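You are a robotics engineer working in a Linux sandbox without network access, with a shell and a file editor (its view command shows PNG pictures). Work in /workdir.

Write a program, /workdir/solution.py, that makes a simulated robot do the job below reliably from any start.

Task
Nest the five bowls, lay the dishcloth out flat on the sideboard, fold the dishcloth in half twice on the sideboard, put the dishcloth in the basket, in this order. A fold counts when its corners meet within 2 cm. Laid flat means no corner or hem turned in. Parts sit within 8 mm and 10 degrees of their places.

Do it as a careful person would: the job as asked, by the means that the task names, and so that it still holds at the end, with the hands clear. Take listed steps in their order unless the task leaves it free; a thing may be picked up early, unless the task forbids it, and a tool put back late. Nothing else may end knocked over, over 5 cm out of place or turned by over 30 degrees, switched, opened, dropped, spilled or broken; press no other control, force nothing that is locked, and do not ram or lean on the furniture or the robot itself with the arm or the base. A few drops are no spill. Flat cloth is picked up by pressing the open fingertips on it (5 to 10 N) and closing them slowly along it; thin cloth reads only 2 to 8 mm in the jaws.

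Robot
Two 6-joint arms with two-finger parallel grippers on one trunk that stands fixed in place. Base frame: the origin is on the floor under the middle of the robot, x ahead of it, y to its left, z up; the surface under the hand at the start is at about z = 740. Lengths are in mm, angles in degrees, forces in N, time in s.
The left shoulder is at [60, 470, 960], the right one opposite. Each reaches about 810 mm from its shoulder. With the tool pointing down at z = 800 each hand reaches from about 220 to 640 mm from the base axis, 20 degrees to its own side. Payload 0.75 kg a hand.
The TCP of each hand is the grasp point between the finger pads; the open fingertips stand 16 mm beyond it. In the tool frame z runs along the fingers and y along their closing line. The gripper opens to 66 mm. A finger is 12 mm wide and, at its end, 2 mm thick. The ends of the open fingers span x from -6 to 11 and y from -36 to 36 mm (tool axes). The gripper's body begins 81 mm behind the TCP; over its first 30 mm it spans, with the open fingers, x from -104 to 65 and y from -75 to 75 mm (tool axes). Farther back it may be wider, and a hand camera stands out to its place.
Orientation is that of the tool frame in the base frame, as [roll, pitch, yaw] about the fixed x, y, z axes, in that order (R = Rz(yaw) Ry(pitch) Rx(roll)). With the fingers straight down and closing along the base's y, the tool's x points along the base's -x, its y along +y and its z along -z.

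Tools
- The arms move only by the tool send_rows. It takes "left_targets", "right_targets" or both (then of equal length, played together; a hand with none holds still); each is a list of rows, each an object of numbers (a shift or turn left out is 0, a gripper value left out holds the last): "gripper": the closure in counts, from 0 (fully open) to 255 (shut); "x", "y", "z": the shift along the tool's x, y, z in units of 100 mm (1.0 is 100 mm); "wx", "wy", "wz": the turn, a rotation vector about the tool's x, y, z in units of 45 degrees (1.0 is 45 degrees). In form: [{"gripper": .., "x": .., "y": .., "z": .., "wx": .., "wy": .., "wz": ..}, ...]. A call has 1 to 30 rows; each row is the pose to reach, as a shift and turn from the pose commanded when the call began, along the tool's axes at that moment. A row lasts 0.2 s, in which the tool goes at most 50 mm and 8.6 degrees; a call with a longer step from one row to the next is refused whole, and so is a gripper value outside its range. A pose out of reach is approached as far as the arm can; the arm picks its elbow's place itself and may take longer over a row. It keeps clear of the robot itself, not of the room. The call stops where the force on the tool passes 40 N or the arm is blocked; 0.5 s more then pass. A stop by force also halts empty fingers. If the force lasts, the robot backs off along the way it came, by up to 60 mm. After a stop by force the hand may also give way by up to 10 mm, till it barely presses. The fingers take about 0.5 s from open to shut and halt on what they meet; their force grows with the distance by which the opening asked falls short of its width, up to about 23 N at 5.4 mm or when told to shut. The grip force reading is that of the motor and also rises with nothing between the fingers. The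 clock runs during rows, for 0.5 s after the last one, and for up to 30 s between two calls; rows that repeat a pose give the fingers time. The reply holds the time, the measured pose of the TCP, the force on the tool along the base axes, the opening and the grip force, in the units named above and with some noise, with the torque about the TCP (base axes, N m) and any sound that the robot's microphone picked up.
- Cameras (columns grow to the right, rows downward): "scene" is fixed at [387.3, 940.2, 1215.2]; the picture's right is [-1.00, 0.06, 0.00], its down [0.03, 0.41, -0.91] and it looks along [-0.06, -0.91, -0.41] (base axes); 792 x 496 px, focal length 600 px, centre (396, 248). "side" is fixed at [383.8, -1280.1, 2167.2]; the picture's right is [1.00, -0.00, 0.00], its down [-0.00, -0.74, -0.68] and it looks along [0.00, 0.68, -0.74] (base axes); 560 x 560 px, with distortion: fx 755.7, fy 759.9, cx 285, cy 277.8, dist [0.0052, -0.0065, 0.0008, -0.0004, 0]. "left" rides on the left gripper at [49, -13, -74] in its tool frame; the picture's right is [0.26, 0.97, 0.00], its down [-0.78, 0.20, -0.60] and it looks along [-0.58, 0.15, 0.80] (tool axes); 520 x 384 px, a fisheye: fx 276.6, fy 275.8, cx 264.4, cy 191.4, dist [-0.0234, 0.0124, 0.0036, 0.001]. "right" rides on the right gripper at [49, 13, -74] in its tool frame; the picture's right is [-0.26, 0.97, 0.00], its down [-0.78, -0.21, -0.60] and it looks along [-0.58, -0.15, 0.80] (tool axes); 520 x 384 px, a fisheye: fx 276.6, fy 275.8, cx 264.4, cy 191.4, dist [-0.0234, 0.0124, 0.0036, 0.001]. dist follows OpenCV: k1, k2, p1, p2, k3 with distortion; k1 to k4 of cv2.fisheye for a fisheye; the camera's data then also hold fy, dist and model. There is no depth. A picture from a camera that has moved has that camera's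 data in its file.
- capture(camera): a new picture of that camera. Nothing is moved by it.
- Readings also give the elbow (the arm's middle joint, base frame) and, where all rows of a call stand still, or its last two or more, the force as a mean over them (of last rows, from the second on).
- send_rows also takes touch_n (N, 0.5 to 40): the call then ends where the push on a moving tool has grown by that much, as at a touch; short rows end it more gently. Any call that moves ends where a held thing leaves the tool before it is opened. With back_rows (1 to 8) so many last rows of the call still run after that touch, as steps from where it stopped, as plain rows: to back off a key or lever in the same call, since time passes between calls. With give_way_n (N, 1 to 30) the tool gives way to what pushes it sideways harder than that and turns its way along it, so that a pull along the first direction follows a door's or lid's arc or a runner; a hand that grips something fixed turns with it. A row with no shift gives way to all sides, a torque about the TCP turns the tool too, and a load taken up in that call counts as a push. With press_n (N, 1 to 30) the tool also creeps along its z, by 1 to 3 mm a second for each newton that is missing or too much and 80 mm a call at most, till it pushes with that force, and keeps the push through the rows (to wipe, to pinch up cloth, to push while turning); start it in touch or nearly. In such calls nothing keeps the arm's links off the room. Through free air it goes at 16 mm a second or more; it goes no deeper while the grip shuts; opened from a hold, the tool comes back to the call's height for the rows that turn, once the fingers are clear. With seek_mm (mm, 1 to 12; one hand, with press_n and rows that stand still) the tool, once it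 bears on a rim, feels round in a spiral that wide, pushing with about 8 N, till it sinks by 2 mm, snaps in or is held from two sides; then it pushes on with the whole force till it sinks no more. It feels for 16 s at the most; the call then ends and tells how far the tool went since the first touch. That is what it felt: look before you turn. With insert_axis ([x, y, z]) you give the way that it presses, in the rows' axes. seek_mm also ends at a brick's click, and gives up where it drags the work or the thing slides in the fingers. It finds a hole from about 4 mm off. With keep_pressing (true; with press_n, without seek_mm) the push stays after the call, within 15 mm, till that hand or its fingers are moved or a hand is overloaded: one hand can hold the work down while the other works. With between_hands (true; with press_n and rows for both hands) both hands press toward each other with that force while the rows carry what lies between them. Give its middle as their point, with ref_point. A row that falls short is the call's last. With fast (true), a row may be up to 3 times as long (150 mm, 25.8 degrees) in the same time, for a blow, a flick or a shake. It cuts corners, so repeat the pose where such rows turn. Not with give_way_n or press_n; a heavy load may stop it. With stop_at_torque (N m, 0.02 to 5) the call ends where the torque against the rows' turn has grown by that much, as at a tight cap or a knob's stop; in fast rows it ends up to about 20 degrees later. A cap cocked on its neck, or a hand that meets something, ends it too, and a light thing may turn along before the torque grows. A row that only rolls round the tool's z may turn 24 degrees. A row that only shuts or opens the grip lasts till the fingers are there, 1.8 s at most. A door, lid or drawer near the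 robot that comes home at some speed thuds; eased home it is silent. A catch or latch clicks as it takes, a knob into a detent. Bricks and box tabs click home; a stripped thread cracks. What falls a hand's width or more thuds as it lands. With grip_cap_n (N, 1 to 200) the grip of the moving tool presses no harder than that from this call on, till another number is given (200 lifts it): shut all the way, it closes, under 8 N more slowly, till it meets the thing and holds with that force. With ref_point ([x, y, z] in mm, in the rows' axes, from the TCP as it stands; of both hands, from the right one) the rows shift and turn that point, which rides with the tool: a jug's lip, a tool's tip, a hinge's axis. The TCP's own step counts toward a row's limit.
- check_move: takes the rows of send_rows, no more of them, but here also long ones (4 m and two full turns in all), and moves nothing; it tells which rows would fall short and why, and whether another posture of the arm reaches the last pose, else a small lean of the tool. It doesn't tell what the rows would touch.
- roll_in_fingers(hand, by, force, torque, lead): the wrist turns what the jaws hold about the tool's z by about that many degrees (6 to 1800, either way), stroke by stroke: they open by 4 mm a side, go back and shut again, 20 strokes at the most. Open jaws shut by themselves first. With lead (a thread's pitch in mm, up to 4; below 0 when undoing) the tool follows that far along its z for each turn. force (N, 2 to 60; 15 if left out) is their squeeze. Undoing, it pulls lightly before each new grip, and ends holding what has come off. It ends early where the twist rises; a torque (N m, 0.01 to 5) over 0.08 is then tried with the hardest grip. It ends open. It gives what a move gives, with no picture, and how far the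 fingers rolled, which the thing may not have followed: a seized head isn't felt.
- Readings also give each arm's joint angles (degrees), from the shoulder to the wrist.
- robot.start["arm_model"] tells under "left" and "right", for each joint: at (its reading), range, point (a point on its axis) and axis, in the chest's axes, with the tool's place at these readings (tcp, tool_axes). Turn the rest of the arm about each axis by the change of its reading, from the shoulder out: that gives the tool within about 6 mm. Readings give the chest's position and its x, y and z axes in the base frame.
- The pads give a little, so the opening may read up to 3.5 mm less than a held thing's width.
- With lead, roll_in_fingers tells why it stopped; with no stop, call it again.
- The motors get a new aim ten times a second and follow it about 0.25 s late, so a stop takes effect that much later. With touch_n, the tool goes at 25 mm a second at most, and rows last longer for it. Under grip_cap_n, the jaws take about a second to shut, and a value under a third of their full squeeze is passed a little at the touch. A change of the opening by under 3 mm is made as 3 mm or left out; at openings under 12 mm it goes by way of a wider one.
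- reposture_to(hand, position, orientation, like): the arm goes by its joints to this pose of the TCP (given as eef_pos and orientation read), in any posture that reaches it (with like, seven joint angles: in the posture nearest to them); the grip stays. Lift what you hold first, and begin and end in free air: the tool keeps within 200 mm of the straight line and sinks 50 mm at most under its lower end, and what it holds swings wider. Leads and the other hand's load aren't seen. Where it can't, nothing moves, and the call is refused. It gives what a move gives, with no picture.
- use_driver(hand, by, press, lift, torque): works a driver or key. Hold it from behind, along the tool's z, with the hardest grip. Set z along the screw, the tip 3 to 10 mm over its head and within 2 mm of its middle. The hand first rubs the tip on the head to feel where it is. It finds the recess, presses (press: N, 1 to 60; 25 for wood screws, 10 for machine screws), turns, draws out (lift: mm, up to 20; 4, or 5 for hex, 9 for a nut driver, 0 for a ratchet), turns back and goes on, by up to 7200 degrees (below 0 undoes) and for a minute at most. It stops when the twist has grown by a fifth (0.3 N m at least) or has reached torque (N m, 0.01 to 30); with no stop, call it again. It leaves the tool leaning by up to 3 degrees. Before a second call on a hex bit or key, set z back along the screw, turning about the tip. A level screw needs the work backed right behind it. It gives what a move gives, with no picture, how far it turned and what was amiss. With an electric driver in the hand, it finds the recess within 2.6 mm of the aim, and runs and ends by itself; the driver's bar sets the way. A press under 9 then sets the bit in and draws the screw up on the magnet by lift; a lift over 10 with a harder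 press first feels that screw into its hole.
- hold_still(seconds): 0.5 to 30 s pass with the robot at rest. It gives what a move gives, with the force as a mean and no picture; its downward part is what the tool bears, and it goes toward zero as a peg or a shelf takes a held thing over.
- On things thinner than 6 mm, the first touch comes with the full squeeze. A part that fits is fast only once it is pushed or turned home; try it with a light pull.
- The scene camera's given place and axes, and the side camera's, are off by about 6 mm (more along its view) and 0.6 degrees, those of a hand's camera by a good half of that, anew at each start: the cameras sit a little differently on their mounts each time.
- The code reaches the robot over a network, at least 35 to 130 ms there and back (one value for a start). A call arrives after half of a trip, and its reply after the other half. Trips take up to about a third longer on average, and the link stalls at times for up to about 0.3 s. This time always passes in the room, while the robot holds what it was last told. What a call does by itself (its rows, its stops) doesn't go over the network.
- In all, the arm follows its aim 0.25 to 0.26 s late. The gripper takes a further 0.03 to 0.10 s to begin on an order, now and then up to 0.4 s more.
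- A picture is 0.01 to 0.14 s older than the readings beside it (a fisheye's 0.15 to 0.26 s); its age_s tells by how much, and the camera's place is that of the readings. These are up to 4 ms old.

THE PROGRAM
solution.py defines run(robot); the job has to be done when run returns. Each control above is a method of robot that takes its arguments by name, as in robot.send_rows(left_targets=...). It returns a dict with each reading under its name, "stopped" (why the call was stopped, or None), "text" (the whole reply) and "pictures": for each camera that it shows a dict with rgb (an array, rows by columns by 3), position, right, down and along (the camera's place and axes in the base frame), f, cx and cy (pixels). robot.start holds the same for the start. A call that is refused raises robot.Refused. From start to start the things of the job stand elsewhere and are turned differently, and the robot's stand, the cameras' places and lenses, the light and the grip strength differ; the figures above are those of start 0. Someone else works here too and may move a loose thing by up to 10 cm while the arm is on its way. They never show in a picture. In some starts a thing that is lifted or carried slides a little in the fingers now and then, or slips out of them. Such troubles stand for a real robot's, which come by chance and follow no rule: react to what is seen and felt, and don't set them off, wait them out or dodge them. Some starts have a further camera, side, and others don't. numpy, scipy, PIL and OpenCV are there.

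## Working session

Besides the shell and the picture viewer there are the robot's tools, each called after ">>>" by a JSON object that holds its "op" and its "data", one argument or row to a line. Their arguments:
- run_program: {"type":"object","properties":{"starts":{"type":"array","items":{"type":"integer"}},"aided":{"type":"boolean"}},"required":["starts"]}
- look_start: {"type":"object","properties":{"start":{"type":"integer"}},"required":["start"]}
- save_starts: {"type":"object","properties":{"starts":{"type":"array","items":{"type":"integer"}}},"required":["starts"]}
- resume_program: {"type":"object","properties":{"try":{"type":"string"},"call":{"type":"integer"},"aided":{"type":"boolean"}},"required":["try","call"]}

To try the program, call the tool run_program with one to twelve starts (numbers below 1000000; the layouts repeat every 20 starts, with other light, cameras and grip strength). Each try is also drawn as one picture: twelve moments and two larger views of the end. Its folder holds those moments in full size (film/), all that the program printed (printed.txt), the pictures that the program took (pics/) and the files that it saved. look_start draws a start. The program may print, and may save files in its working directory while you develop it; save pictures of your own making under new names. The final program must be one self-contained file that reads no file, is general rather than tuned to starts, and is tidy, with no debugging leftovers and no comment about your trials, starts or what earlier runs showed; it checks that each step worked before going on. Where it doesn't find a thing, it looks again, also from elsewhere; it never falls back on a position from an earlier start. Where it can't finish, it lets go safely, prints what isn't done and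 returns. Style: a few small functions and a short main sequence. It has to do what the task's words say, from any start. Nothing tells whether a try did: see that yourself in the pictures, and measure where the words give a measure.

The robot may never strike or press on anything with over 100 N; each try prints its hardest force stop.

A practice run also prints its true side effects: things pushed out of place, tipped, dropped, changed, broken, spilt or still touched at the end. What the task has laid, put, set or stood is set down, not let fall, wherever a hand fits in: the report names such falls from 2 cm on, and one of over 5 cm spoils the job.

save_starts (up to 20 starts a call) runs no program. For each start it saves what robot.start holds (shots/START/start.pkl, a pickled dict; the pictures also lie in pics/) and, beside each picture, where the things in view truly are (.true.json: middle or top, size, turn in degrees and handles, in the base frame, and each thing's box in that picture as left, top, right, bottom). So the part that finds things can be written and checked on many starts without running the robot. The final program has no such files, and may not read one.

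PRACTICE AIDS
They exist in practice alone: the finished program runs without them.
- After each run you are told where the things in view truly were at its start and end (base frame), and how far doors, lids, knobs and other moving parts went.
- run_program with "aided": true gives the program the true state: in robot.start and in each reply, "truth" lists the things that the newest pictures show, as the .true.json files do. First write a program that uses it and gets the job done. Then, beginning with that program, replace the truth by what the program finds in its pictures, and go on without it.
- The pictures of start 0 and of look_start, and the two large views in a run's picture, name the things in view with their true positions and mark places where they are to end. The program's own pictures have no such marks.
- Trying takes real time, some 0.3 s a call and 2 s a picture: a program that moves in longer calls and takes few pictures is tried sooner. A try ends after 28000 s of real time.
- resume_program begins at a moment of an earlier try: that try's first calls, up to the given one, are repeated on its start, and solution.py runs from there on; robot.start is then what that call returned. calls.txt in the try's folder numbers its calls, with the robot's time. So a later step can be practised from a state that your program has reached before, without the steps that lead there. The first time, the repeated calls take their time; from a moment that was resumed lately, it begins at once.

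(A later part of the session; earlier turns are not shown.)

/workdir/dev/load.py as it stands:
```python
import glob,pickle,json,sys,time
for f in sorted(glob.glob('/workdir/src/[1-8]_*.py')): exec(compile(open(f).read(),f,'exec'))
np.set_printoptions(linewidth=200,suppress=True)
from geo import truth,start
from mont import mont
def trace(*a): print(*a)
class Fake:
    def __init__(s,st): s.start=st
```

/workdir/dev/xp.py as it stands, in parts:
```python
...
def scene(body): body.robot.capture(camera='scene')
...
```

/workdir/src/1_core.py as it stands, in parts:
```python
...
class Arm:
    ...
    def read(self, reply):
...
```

```bash
cd /workdir && cat dev/hook.py dev/xu.py dev/xs.py dev/m35.py dev/m1.py dev/m18.py dev/show.sh
```

```text
# ---- development hook
import pickle, os, sys, traceback, time
_LOG=[]; _T=[0.0]; _B=[0]; _TR=open('trace.txt','w') if os.path.exists('solution.py') and os.path.exists('printed.txt') else sys.stdout
np.set_printoptions(linewidth=200,suppress=True)
def trace(*a): print('%.0f #%d'%(_T[0],len(_LOG)+_B[0]),*a,file=_TR,flush=True)
class Tap:
    def __init__(s,robot): s.robot=robot; s.start=robot.start; s.Refused=robot.Refused; s.truth=robot.start.get('truth')
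    def __getattr__(s,n):
        def f(**k):
            r=getattr(s.robot,n)(**k)
            _T[0]=r.get('t',_T[0]); s.truth=r.get('truth',s.truth)
            _LOG.append((n,{a:b for a,b in k.items() if 'targets' not in a},{a:b for a,b in r.items() if a!='pictures'}))
            if r.get('stopped') or n!='capture':
                extra=[l for l in r['text'].split('\n') if not l.startswith(('t:','left_','right_','chest')) and 'joints allow' not in l and not l.startswith('stops so far')]
                if extra: trace('!!',n,' | '.join(extra)[:300])
            return r
        return f
_VIEWS=[]
_look=Body.look
def _look2(self,arm):
    v=_look(self,arm); _VIEWS.append((len(_LOG),arm.name,v.joints,v.width,v.eye,v.axes,v.tool)); return v
Body.look=_look2
def checkpoint(body,name,*things):
    rb=body.robot; body.robot=None
    st=dict(call=len(_LOG)+_B[0],arms=[dict(a.__dict__) for a in body.arms],front=body.front,wall=body.wall,things=[[dict(t.__dict__) for t in x] if isinstance(x,list) and hasattr(x[0],'__dict__') else x for x in things])
    body.robot=rb; pickle.dump(st,open(name+'.pkl','wb')); trace('checkpoint',name)
def restore(robot,path):
    st=pickle.load(open(path,'rb')); body=Body.__new__(Body); body.robot=robot
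    body.arms=tuple(Arm.__new__(Arm) for _ in range(2)); body.left,body.right=body.arms
    for a,d in zip(body.arms,st['arms']): a.__dict__.update(d)
    body.front,body.wall=st['front'],st['wall']; _B[0]=st['call']
    bowls=bowl_set()
    for b,d in zip(bowls,st['things'][0]): b.place=d['place']
    return body,bowls,st['things'][1:]
def run(robot):
    try: main(Tap(robot))
    except Exception:
        trace(traceback.format_exc()[-900:]); print(traceback.format_exc()[-300:])
    pickle.dump((_LOG,_VIEWS),open('log.pkl','wb')); pickle.dump(_CMD,open('cmd.pkl','wb'))
def cloth_truth(body,cam='left'):
    rb=body.robot
    for t in rb.truth or []:
        if t['name']=='dishcloth': return t
def tc(body,label=''):
    t=cloth_truth(body)
    trace('CLOTH',label,None if t is None else (np.array(t['own_corners']).astype(int).tolist(),t['top_z'],t['lies_open']))
    return None if t is None else np.array(t['own_corners'])
def st(body,l='',arms=None):
    trace(l,*[(a.name[0],a.pose[0].round(1).tolist(),(a.pose[0]-a.goal[0]).round(1).tolist(),a.force.tolist(),a.width) for a in (arms or body.arms)])
_CMD=[]
_send=Body.send
def _send2(self,commands,grip=None,**o):
    r=_send(self,commands,grip,**o)
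    rep=_LOG[-1][2]
    for a in commands: _CMD.append((len(_LOG)+_B[0],a.name,a.command,a.aim,a.joints,a.force,np.array(rep[a.name+'_moment']),a.chain(a.joints)[2]))
    return r
Body.send=_send2
def fold1g(body,Y=-40,X=375,skew=-11,roll=38,pull=1.5):
    L,R=arms=body.arms
    T=own(body,R); P={}
    for a,i,j in ((R,1,2),(L,0,3)):
        b=bearing(T[j]-T[i]); yaw=b-90*a.side
        P[a]=at((T[i]+T[j])/2,2.8)+level(yaw)*19,pointing(yaw+skew,8,yaw+skew)
        travel(body,a,shifted(P[a],40*UP),clearance=60,width=41)
    stand_both(body,P); shut_both(body,arms); trace(gaps(tc(body,'shut')))
    w=np.linalg.norm(P[L][0]-P[R][0])/2+pull; c=(P[L][0]+P[R][0])/2
    def both(x,h,roll=0,y=Y,lean=8): return {a:(at((x,y+a.side*w),h),turn([0,-roll,0])@pointing(-90*a.side,lean,-90*a.side)) for a in arms}
    body.go(route(both(c[0],150,0,c[1])),speed=70,rest=0)
    body.go(route(both(X+150,145,10)),speed=70,rest=6); trace(gaps(tc(body,'hang'))); st(body,'hang'); scene(body)
    body.go(route(both(X+145,130,12),both(X+115,110,15),both(X+62,68,25),both(X+18,24,roll),both(X,9,roll)),speed=60,rest=2); trace(gaps(tc(body,'low'))); st(body); scene(body)
    body.fingers(arms,16)
    body.go({a:[shifted(a.goal,-45*a.goal[1][:,2])] for a in arms},speed=60,rest=0)
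    body.go(route(both(X,70)),speed=90,width=40); looks(body); scene(body)
    trace(gaps(tc(body,'released')),cloth_truth(body)['corners'])
def dabs(body,spots,n,width=40,force=7):
    P={a:(at(p,4),pointing(n,0,n)) for a,p in spots.items()}
    body.go({a:[shifted(P[a],40*UP)] for a in P},width=width,rest=0)
    body.go({a:[shifted(P[a],4*UP)] for a in P},speed=60,rest=0); body.go({a:[P[a]] for a in P},press=force,rest=1); z=[(a.pose[0]-P[a][0]).round(1).tolist() for a in P]
    body.go({a:[shifted(P[a],40*UP)] for a in P},speed=90,rest=0); return z
def flatten(body,x,Y):
    L,R=arms=body.arms
    trace(dabs(body,{a:(x,Y+a.side*150) for a in arms},0))
    body.go({R:[(at((x,Y-220),90),pointing(0))]}); trace([dabs(body,{L:(x,Y+y)},0) for y in (70,)])
    body.go({L:[(at((x,Y+330),150),pointing(0))]}); trace([dabs(body,{R:(x,Y+y)},0) for y in (-70,0)])
    overlook(body,R,at((x+60,Y)),260); scene(body); trace(gaps(tc(body,'flat')),cloth_truth(body)['corners'])
def rise(body,P,h):
    arms=list(P); z0={a:a.pose[0][2] for a in arms}; up={a:h for a in arms}; G={a:(at(a.goal[0],z0[a]-TOP),a.goal[1]) for a in arms}; log=[]
    for k in range(6):
        body.go({a:[shifted(G[a],up[a]*UP)] for a in arms},speed=30,rest=1)
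        got={a:a.pose[0][2]-z0[a] for a in arms}; log.append([round(g,1) for g in got.values()])
        if min(got.values())>h-1.5: break
        for a in arms:
            if got[a]<=h-1.5: up[a]+=h-got[a]
    trace('rise',str(log).replace('np.float64',''))
def gather2(body,P,force=5,stop=33,step=8,hover=4):
    arms=list(P); free,push=stand3(body,P,force); T0=own(body)
    def note(l):
        D=own(body)-T0; trace(l,[a.width for a in arms],D[:,:2].round().tolist(),[float(round(a.load-free[a],1)) for a in arms])
    for k in range(3):
        w=max(a.width for a in arms); ws=list(np.linspace(w,stop,max(1,int(round((w-stop)/step)))+1)[1:])
        ok=body.send({a:[a.command]*len(ws) for a in arms},ws); note('closed')
        if ok or max(a.width for a in arms)<stop+4: break
        press_on(body,P,force,free)
    looks(body); rise(body,P,hover); st(body,'hover',arms); note('risen')
    for k in range(3):
        ws=list(np.arange(max(a.width for a in arms)-step,11,-step))+[0,0]
        if body.send({a:[a.command]*len(ws) for a in arms},ws): break
    note('shut'); looks(body)
def take2h(body,nest,vr=22,vl=112,**how):
    L,R=arms=body.arms
    T=own(body,R); m=T.mean(0); n=bearing(T[0]+T[3]-T[1]-T[2])-90; c=at(m-62*level(n),4)
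    travel(body,L,(at((330,260),130),pointing(0)))
    view=overlook(body,R,c,220); hem=Plan(view,body,nest).edge(c,n); P={}
    for a,v,lean in ((R,vr,3),(L,vl,33)):
        p=hem-v*level(n); q=nearest_border(view,p,n+90); trace('border',p.round(),None if q is None else (q-p).round(1))
        P[a]=((p if q is None else q)+level(n)*5+UP*5.5*np.sin(np.radians(lean)),pointing(n,lean,n))
    travel(body,R,shifted(P[R],30*UP),clearance=60,width=OPEN)
    travel(body,L,shifted(P[L],np.array([0,130,40.])),clearance=60,width=OPEN)
    body.go({L:[shifted(P[L],30*UP)]},speed=90)
    gather2(body,P,**how); scene(body)
    return P
def lay2h(body,P,X=435,Y=-10,pull=1.5,roll=24):
    L,R=arms=body.arms
    c0=(P[L][0]+P[R][0])[:2]/2; n=bearing(P[R][0]-P[L][0]); w=np.linalg.norm((P[R][0]-P[L][0])[:2])/2+pull; trace('w',w,n)
    def pair(c,h,ang,ll,lr,roll=0):
        d=w*level(ang)[:2]; spin=turn([0,roll,0]); c=np.array(c,float)
        return {R:(at(c+d,h),spin@pointing(ang,-lr,ang)),L:(at(c-d,h),spin@pointing(ang,ll,ang))}
    body.go(route(pair(c0,30,n,33,-3),pair(c0-[10,0],100,n,33,-3),pair(c0-[20,0],195,n-10,33,0)),speed=70,rest=3); rel4(body,'up'); st(body); scene(body)
    def both(x,h,roll=0): return pair((x,Y),h,-90,25,22,roll)
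    body.go(route(pair((370,-35),195,-45,30,10),pair((320,-20),195,-70,28,20),both(232,195)),speed=80,rest=5); rel4(body,'hang'); st(body); scene(body)
    body.go(route(both(232,125),both(290,75,15)),speed=60,rest=0); rel4(body,'edge'); scene(body)
    body.go(route(both(340,35,roll),both(X-15,14,roll),both(X,11,roll)),speed=60,rest=2); rel4(body,'low'); st(body); scene(body)
    body.fingers(arms,18)
    body.go({a:[shifted(a.goal,-45*a.goal[1][:,2])] for a in arms},speed=60,rest=0); rel4(body,'released')
    travel(body,L,(at((330,300),150),pointing(0))); overlook(body,R,at((X-70,Y)),260); scene(body); trace(cloth_truth(body)['corners'])
def press_on(body,P,force,free,push=None):
    arms=list(P); push=push or {a:force*0.6 for a in arms}; goal=dict(P)
    for k in range(6):
        plans={a:a.commands_along([goal[a]]*2,push[a]) for a in arms}
        for a in arms:
            a.aim,a.lead=plans[a][1:]
        body.send({a:plans[a][0] for a in arms})
        e={a:roll_of(a.pose[1])-roll_of(P[a][1]) for a in arms}; lack={a:force-(a.load-free[a]) for a in arms}
        if max(map(abs,e.values()))<0.3 and max(lack.values())<max(1,0.15*force): break
        for a in arms:
            if abs(e[a])>=0.3: goal[a]=goal[a][0],turn(-e[a]*unit(np.cross(goal[a][1][:,1],UP)))@goal[a][1]
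            push[a]+=0.7*max(lack[a],0)
    trace('press',k,[((a.pose[0]-P[a][0]).round(1).tolist(),round(a.load-free[a],1),round(push[a],1),round(e[a],2)) for a in arms])
    return push
def stand3(body,P,force):
    arms=list(P)
    body.go({a:[shifted(P[a],14*UP)] for a in arms},speed=80,tolerance=1.2)
    body.go({a:[shifted(P[a],4*UP)] for a in arms},speed=30,rest=1)
    free={a:a.load for a in arms}
    return free,press_on(body,P,force,free)
def bench(body,a,col,force,width,v,step=3.2,rep=1,lean=5,yaw=180):
    T=own(body,a); top=T[[2,3]]; h=bearing(top[1]-top[0]); n=h-90
    p=at(top[0] if col<9 else top[1],4)+level(h)*(col*20 if col<9 else (col-18)*20)-level(n)*v
    ax=pointing(n+yaw,lean,n); off=level(n)*5.5*np.sign(lean)+UP*5.5*abs(np.sin(np.radians(lean)))
    travel(body,a,(p+off+30*UP,ax),clearance=60,width=width,tolerance=1.5,rest=2)
    q=nearest_border(body.look(a),p,h); trace('BENCH',a.name[0],col,'F',force,'W',width,'v',v,'step',step,rep,'border',None if q is None else ((q-p)@level(h)).round(1))
    if q is not None: p=q
    P={a:(p+off,ax)}
    free,push=stand3(body,P,force); view=body.look(a); T0=own(body); q=nearest_border(view,at(a.pose[0],4)-off*[1,1,0],h)
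    trace('phase',None if q is None else ((q-a.pose[0])@level(h)).round(1),'layers',(T0[[3,2]]-T0[[0,1]])[:,:2].round().tolist())
    out=[]
    for w in list(np.arange(width-step,11,-step))+[0]:
        ok=body.send({a:[a.command]*(rep if w else 3)},[w]*(rep if w else 3)); D=(own(body)-T0)@level(h)
        out.append('%.0f:%.0f/%.0f(%.0f)'%(a.width,D[2]-D[3],D[1]-D[0],a.load-free[a]))
        if not ok: out.append('STOP'); press_on(body,P,force,free)
    body.look(a); body.go({a:[shifted(P[a],25*UP)]},speed=40,rest=2); D=(own(body,a)-T0)@level(h)
    trace(' '.join(out),'UP %.1f: %.0f/%.0f'%(a.width,D[2]-D[3],D[1]-D[0]))
    body.go({a:[shifted(P[a],3*UP)]},speed=40); body.fingers([a],30); body.go({a:[shifted(P[a],60*UP)]},speed=60)
def counter(name='/workdir/dev/count'):
    k=int(open(name).read()); open(name,'w').write(str(k+1)); return k
def main(robot):
    body,BOWLS,_=restore(robot,'/workdir/runs/036_start18/flat.pkl')
    fold1g(body,-48,345,roll=30,pull=2); checkpoint(body,'fold1',BOWLS)
    P=take2h(body,BOWLS[0].place); checkpoint(body,'taken',BOWLS,{a.name:p for a,p in P.items()})
    lay2h(body,P)
    checkpoint(body,'fold2',BOWLS)
def main(robot):
    body=Body(robot); bowls=bowl_set()
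    for arm in body.arms: body.begin(arm)
    calibrate(body,bowls,survey(body))
    trace([a.offset.round(1) for a in body.arms],round(body.front,1),round(body.wall,1))
    checkpoint(body,'cal',bowls)
    nest_bowls(body,bowls)
    checkpoint(body,'nested',bowls)
    slide_nest(body,bowls,320)
    view=overlook(body,body.left,at(bowls[0].place,50),190)
    for b in bowls: trace('slid',b.name,find_bowl(view,b,bowls),b.place.round(1))
    checkpoint(body,'slid',bowls)
def main(robot):
    body,BOWLS,_=restore(robot,'/workdir/runs/011_start18/slid.pkl')
    flat5(body)
    checkpoint(body,'flat',BOWLS)
cd /workdir; date; d=$(ls -d runs/$1_*|head -1); cat $d/trace.txt | cut -c1-260; rm -f v/a.jpg v/b.jpg
python3 dev/crop.py v/b.jpg 4 200 130 320 270 1.3 $d/pics/*scene.png; python3 dev/mont.py v/c.jpg 4 416 $(ls $d/pics/*.png | grep -v scene | tail -${2:-4})
python3 -c "
import cv2,numpy as np
a,b=cv2.imread('v/b.jpg'),cv2.imread('v/c.jpg'); w=max(a.shape[1],b.shape[1])
cv2.imwrite('v/a.jpg',np.vstack([np.pad(i,((0,0),(0,w-i.shape[1]),(0,0))) for i in (a,b)]))"
```

```bash
cd /workdir && python3 - <<'E'
import ast
want={'xp.py':['route','bearing','looks','scene','xview'],'xq.py':['beak','stand','shut'],'xr.py':['roll_of','own','draws','flat5','stand_both','shut_both','gaps','spread4'],'xt.py':['rel4']}
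for f,names in want.items():
    s=open('dev/'+f).read(); t=ast.parse(s)
    for n in t.body:
        if isinstance(n,ast.FunctionDef) and n.name in names: print(ast.get_source_segment(s,n))
E
cat runs/065_start18/trace.txt | cut -c1-250
```

```text
def route(*ws): return {a:[w[a] for w in ws] for a in ws[0]}
def bearing(v): return np.degrees(np.arctan2(v[1],v[0]))
def xview(body,c=(400,-20),d=400):
    L,R=body.arms
    travel(body,L,body.park_pose(L))
    overlook(body,R,at(c),d); return tc(body,'view')
def looks(body): return [body.look(a) for a in body.arms]
def scene(body): body.robot.capture(camera='scene')
def stand(body,a,P,force=7):
    body.go({a:[shifted(P,12*UP)]},speed=80,tolerance=1.2)
    body.go({a:[shifted(P,3*UP)]},speed=40,rest=0)
    goal=shifted(P,1*UP)
    for k in range(4):
        body.go({a:[goal]},press=force,rest=1)
        e=roll_of(a.pose[1])-roll_of(P[1]); M=np.array(_LOG[-1][2][a.name+'_moment'])@a.pose[1]
        if abs(e)<0.3: break
        goal=goal[0],turn(-e*unit(np.cross(goal[1][:,1],UP)))@goal[1]
    trace('stand',a.name[0],k,(a.pose[0]-P[0]).round(1),a.force,'roll',e.round(2),'M',M.round(2))
    a.command=a.joints+0.4*(a.command-a.joints)
def shut(body,a,step=7):
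    for k in range(4):
        ws=list(np.arange(a.width-step,12,-step))+[0]
        if body.send({a:[a.command]*len(ws)},ws): break
    st(body,'shut',[a])
def beak(body,a,tip,out,lean=15,depth=21,width=OPEN,flip=False,film=False):
    P=at(tip)-level(out)*depth+UP*5.5*abs(np.sin(np.radians(lean))),pointing(out+180*flip,lean,out)
    travel(body,a,shifted(P,50*UP),clearance=50,width=width)
    stand(body,a,P)
    if film: body.look(a)
    shut(body,a)
    if film: body.look(a)
    return P
def roll_of(axes): return np.degrees(np.arcsin(axes[2,1]))
def own(body,a=None):
    if a is not None: body.look(a)
    return np.array(cloth_truth(body)['own_corners'])
def draws(body,jobs,force=6):
    """jobs {arm:(tip,out,to)}"""
    P={};Q={}
    for a,(tip,out,to) in jobs.items():
        p=at(tip,2)-level(out)*24; q=p+at(to)-at(tip)
        far=max((p,q),key=lambda v:np.linalg.norm(v-a.points[0])); F=draw_pose(body,a,far)
        P[a]=(at(p,F[0][2]-TOP),F[1]); Q[a]=(at(q,F[0][2]-TOP),F[1])
        travel(body,a,shifted(P[a],45*UP),clearance=55,width=12)
    body.go({a:[shifted(P[a],14*UP)] for a in P},speed=80,tolerance=1.5)
    body.go({a:[shifted(P[a],2*UP)] for a in P},speed=40,rest=0); body.go({a:[P[a]] for a in P},press=force)
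    body.go({a:[Q[a]] for a in P},press=force,speed=40,rest=2)
    body.go({a:[shifted(Q[a],70*UP)] for a in P},speed=70); body.fingers(list(P),OPEN); [body.look(a) for a in P]; return tc(body,'drawn')
def flat5(body,Y=0,X=280):
    L,R=arms=body.arms
    travel(body,R,(at((400,-200),150),pointing(0))); travel(body,L,(at((400,200),150),pointing(0)))
    G=np.array([(X,Y+180),(X,Y-180),(X+280,Y-180),(X+280,Y+180)]); O=[135,-135,-45,45]; A=[L,R,R,L]
    T=own(body,R)
    for i in (2,3,0,1): T=draws(body,{A[i]:(T[i],O[i],G[i])})
    xview(body,(420,0),430); T=own(body)
    for pair in ((2,0),(3,1)): T=draws(body,{A[i]:(T[i],O[i],G[i]+level(O[i])[:2]*3) for i in pair})
    xview(body,(420,0),430)
def stand_both(body,P,force=10):
    arms=list(P)
    body.go({a:[shifted(P[a],12*UP)] for a in arms},speed=80,tolerance=1.2)
    body.go({a:[shifted(P[a],4*UP)] for a in arms},speed=40,rest=0)
    goal={a:shifted(P[a],2.5*UP) for a in arms}
    for k in range(4):
        body.go({a:[goal[a]] for a in arms},press=force,rest=1)
        e={a:roll_of(a.pose[1])-roll_of(P[a][1]) for a in arms}
        if max(map(abs,e.values()))<0.3: break
        for a in arms:
            if abs(e[a])>=0.3: goal[a]=goal[a][0],turn(-e[a]*unit(np.cross(goal[a][1][:,1],UP)))@goal[a][1]
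    trace('stand',k,[((a.pose[0]-P[a][0]).round(1).tolist(),a.force.tolist(),round(e[a],2)) for a in arms])
def shut_both(body,arms,step=7):
    for k in range(4):
        ws=list(np.arange(max(a.width for a in arms)-step,12,-step))+[0]
        if body.send({a:[a.command]*len(ws) for a in arms},ws): break
    st(body,'shut',arms)
def gaps(T): return [(T[j]-T[i]).round().tolist() for i,j in ((0,3),(1,2))]
def spread4(T): return round(max(np.linalg.norm(p-q) for p in T for q in T),1)
def rel4(body,l):
    t=cloth_truth(body); T=np.array(t['own_corners']); trace(l,'spread',spread4(T),'mean',T.mean(0).round(),(T-T.mean(0)).round().astype(int).tolist(),t['top_z'],t['lies_open']); return T
301 #205 stand 0 [([-0.8, -1.2, 1.4], [-1.4, -0.7, 19.6], np.float64(0.1)), ([-0.7, -0.2, 0.4], [0.7, -0.7, 17.2], np.float64(-0.11))]
309 #206 shut ('l', [417.7, 161.4, 743.3], [-1.1, -0.6, -2.0], [0.6, -0.8, 16.2], 2.9) ('r', [421.2, -158.8, 744.3], [-0.4, -0.3, -1.0], [-1.2, -1.4, 19.9], 2.6)
309 #206 CLOTH shut ([[305, 172, 745], [311, -189, 741], [539, -175, 741], [528, 185, 741]], 755.0, 0.86)
309 #206 [[223.0, 13.0, -4.0], [228.0, 14.0, 0.0]]
315 #208 CLOTH hang ([[502, 125, 765], [496, -232, 766], [506, -227, 761], [510, 128, 764]], 897.0, 0.08)
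315 #208 [[8.0, 3.0, -1.0], [10.0, 5.0, -5.0]]
315 #208 hang ('l', [494.6, 111.8, 886.6], [-0.4, -2.5, 1.6], [-7.6, 6.2, -0.7], 2.8) ('r', [495.2, -209.2, 884.0], [0.2, 1.1, -1.0], [-4.7, -1.0, -0.7], 2.5)
320 #210 CLOTH low ([[466, 127, 741], [460, -232, 741], [469, -228, 743], [468, 131, 743]], 761.0, 0.51)
320 #210 [[2.0, 4.0, 2.0], [9.0, 4.0, 2.0]]
320 #210  ('l', [346.7, 109.5, 752.1], [1.7, -4.7, 3.1], [0.7, -2.2, 2.9], 2.8) ('r', [346.9, -208.0, 751.8], [1.9, 2.2, 2.8], [1.2, -0.2, 4.1], 2.6)
325 #217 CLOTH released ([[466, 126, 741], [453, -234, 741], [466, -230, 743], [468, 130, 743]], 761.0, 0.53)
325 #217 [[2.0, 4.0, 2.0], [13.0, 4.0, 2.0]] [[333.0, 121.0, 748.0], [333.0, -226.0, 748.0], [466.0, -230.0, 743.0], [468.0, 130.0, 743.0]]
325 #217 checkpoint fold1
333 #221 border [459. -52. 744.] [0.1 6.7 0. ]
333 #221 border [369. -50. 744.] [-0.  -0.1  0. ]
350 #234 press 2 [([0.7, -1.4, 0.2], np.float64(8.5), np.float64(7.5), np.float64(0.1)), ([1.7, -1.3, 1.0], np.float64(4.8), np.float64(5.3), np.float64(-0.05))]
353 #235 closed [31.2, 31.9] [[7.0, -12.0], [3.0, 17.0], [3.0, 18.0], [12.0, -21.0]] [14.8, 5.5]
355 #238 rise [[(3.7), (3.2)]]
355 #238 hover ('r', [464.9, -47.9, 747.8], [0.7, -2.6, -0.3], [10.1, 11.1, -2.8], 33.8) ('l', [374.1, -49.9, 751.3], [0.1, 0.3, -0.8], [5.2, -12.3, -4.4], 31.4)
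355 #238 risen [33.8, 31.4] [[8.0, -12.0], [3.0, 16.0], [3.0, 17.0], [12.0, -21.0]] [-0.4, 0.5]
357 #239 shut [2.9, 2.0] [[7.0, -13.0], [7.0, 23.0], [7.0, 23.0], [9.0, -24.0]] [-2.4, 2.6]
357 #242 checkpoint taken
357 #242 w 46.62864766949869 3.133797135881689
362 #243 up spread 25.8 mean [453. -61. 774.] [[6, 5, -4], [-10, 1, -3], [-2, -15, 2], [7, 9, 5]] 953.0 0.08
362 #243  ('l', [355.1, -41.5, 935.5], [2.3, 0.7, 0.5], [3.1, -7.3, -0.6], 2.0) ('r', [445.1, -52.5, 938.1], [-0.2, 0.9, 3.1], [-6.1, -7.1, -2.1], 2.8)
367 #245 hang spread 25.5 mean [224. -64. 785.] [[6, -1, -6], [0, 8, -2], [-16, -3, 2], [10, -4, 7]] 962.0 0.09
367 #245  ('l', [234.2, 33.5, 944.4], [2.2, -3.1, 9.4], [3.5, -8.2, 0.3], 2.0) ('r', [233.0, -56.5, 940.1], [1.0, 0.1, 5.1], [4.1, 9.1, -0.8], 2.8)
370 #247 edge spread 38.8 mean [244. -44. 677.] [[8, 6, -6], [-10, 3, -4], [-15, -15, 0], [17, 5, 9]] 841.0 0.14
375 #249 low spread 16.3 mean [283. -65. 744.] [[-6, 2, 0], [-3, 5, 0], [3, -10, 2], [7, 2, -2]] 775.0 0.25
375 #249  ('l', [438.1, 33.9, 757.9], [3.1, -2.7, 6.9], [-8.7, 4.6, 2.5], 2.0) ('r', [437.2, -54.3, 756.8], [2.2, 2.3, 5.8], [-10.4, -5.9, 1.9], 2.8)
377 #252 released spread 16.3 mean [283. -65. 744.] [[-6, 2, 0], [-3, 5, 0], [3, -10, 2], [7, 2, -2]] 772.0 0.27
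385 #256 [[275.0, 62.0, 747.0], [286.0, -75.0, 746.0], [459.0, -73.0, 748.0], [441.0, 66.0, 751.0]]
385 #256 checkpoint fold2
```

View /workdir/runs/065_start18/film.png

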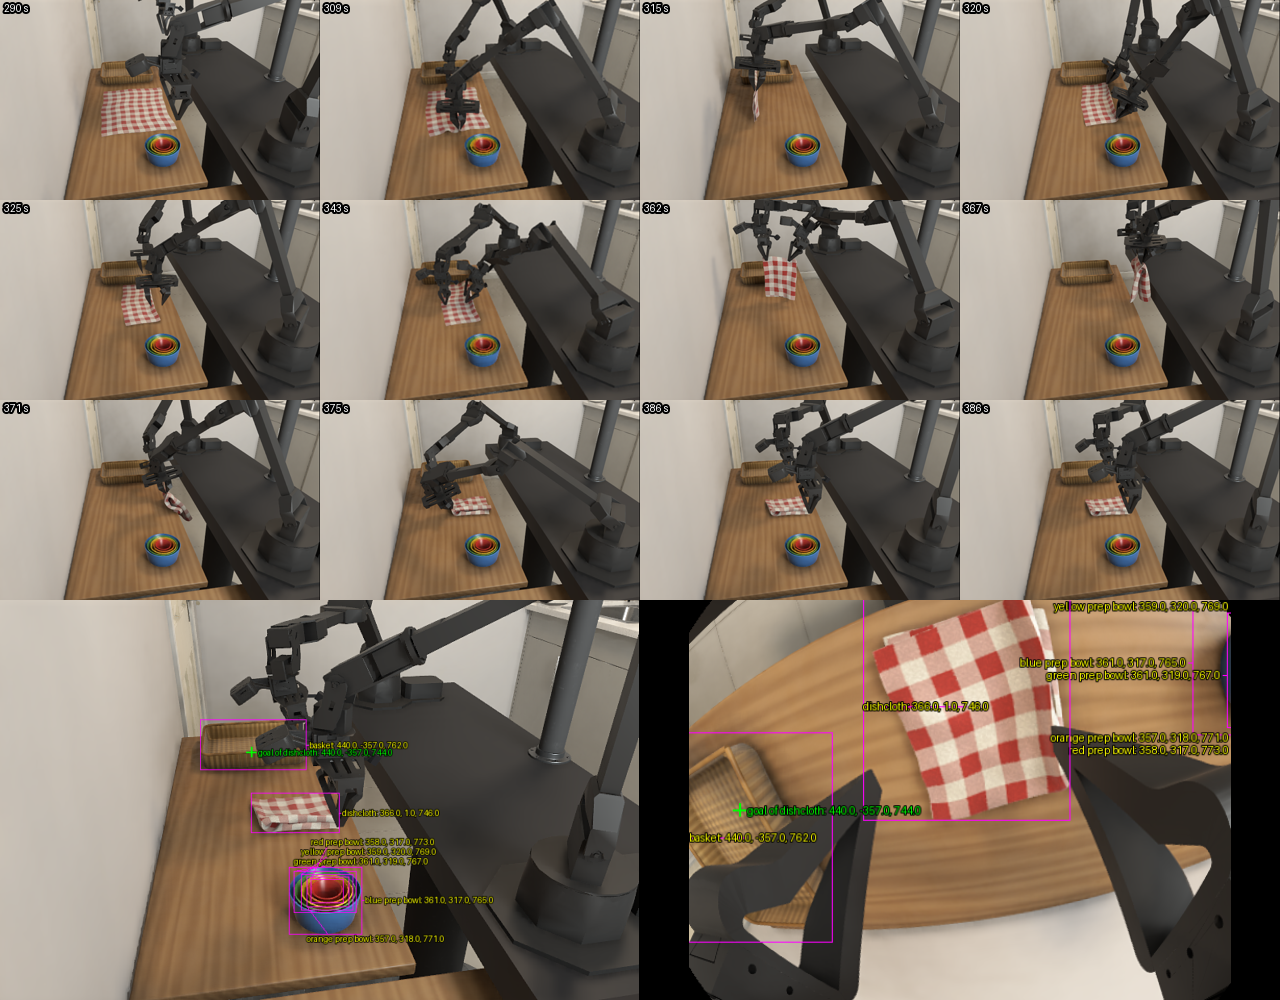

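```bash
cd /workdir && ls runs/065_start18/pics | tail -8 && python3 - <<'E'
import cv2,glob,numpy as np
f=sorted(glob.glob('runs/065_start18/pics/*scene.png'))[-1]
a=cv2.imread(f)[220:320,290:450]; a=cv2.resize(a,None,fx=5,fy=5,interpolation=cv2.INTER_CUBIC)
g=sorted(glob.glob('runs/065_start18/pics/*right.png'))[-1]
b=cv2.resize(cv2.imread(g)[0:250,130:420],None,fx=2,fy=2,interpolation=cv2.INTER_CUBIC)
cv2.imwrite('v/a.jpg',np.hstack([a,b]))
E
cat dev/col.py; cat dev/e5.py
```

```text
287_scene.json
287_scene.png
289_scene.json
289_scene.png
294_right.json
294_right.png
295_scene.json
295_scene.png
from load import *
import pickle, itertools
from scipy.spatial import cKDTree
def restore_arms(path='/workdir/runs/020_start18/moved.pkl'):
    st=pickle.load(open(path,'rb')); arms=[Arm.__new__(Arm) for _ in range(2)]
    for a,d in zip(arms,st['arms']): a.__dict__.update(d); a.offset=a.offset*0
    return arms
def box(x,y,z,s=12):
    g=[np.linspace(a,b,max(2,int(abs(b-a)/s)+1)) for a,b in (x,y,z)]
    P=np.array(list(itertools.product(*g))); on=sum(((P[:,i]==g[i][0])|(P[:,i]==g[i][-1])) for i in range(3))>0
    return P[on]
def handpts(w=4):
    P=[box((-37,37),(-75,75),(-65,-105)),box((-106,-37),(-24,24),(-92,-140)),box((37,67),(-28,28),(-60,-100))]
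    P.append(np.array([(40*np.cos(t),40*np.sin(t),z) for t in np.arange(0,6.28,.35) for z in range(-105,-230,-12)]))
    for z in range(16,-60,-8):
        k=(16-z)/70; P.append(box((-2-15*k,10+20*k),(-w/2-2-28*k,w/2+2+28*k),(z,z-.1)))
    return np.vstack(P)-TIP
H=handpts()
def pts(pose,w=None): return pose[0]+(H if w is None else handpts(w)-0)@pose[1].T
def gap(p,q): return cKDTree(pts(p)).query(pts(q))[0].min()
def standgap(p):
    P=pts(p); d=np.hypot(np.maximum(P[:,0]-190,0),np.maximum(abs(P[:,2]-867)-13,0)); return d.min()
def low(p): return pts(p)[:-1][np.linalg.norm(H[:-1],axis=1)>70][:,2].min()-TOP

body=Body.__new__(Body); body.arms=tuple(restore_arms()); body.left,body.right=body.arms; body.front,body.wall=250.7,642.6
from col import *
L,R=body.arms
def show(l,P): print(l,[round(a.ease(P[a])) for a in (L,R)],'gap',round(gap(P[L],P[R])),'stand',round(min(standgap(p) for p in P.values())),'low',round(min(low(p) for p in P.values())),[a.posture(P[a])[[3,5]].round().tolist() if a.posture(P[a]) is not None else None for a in (L,R)])
def pair(c,h,ang,ll,lr,roll=0,w=48):
    d=w*level(ang)[:2]; spin=turn([0,roll,0]); c=np.array(c,float)
    return {R:(at(c+d,h),spin@pointing(ang,-lr,ang)),L:(at(c-d,h),spin@pointing(ang,ll,ang))}
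show('45',pair((380,-35),195,-45,30,10)); show('70',pair((320,-20),195,-70,28,20))
for Y in (-10,):
 for ll,lr in ((25,22),):
  for x,h,r in ((232,195,0),(232,125,0),(290,75,15),(340,35,25),(420,12,25),(440,12,20),(440,12,25),(440,12,30),(425,12,35)):
    show((x,h,r,ll,lr),pair((x,Y),h,-90,ll,lr,r))
```

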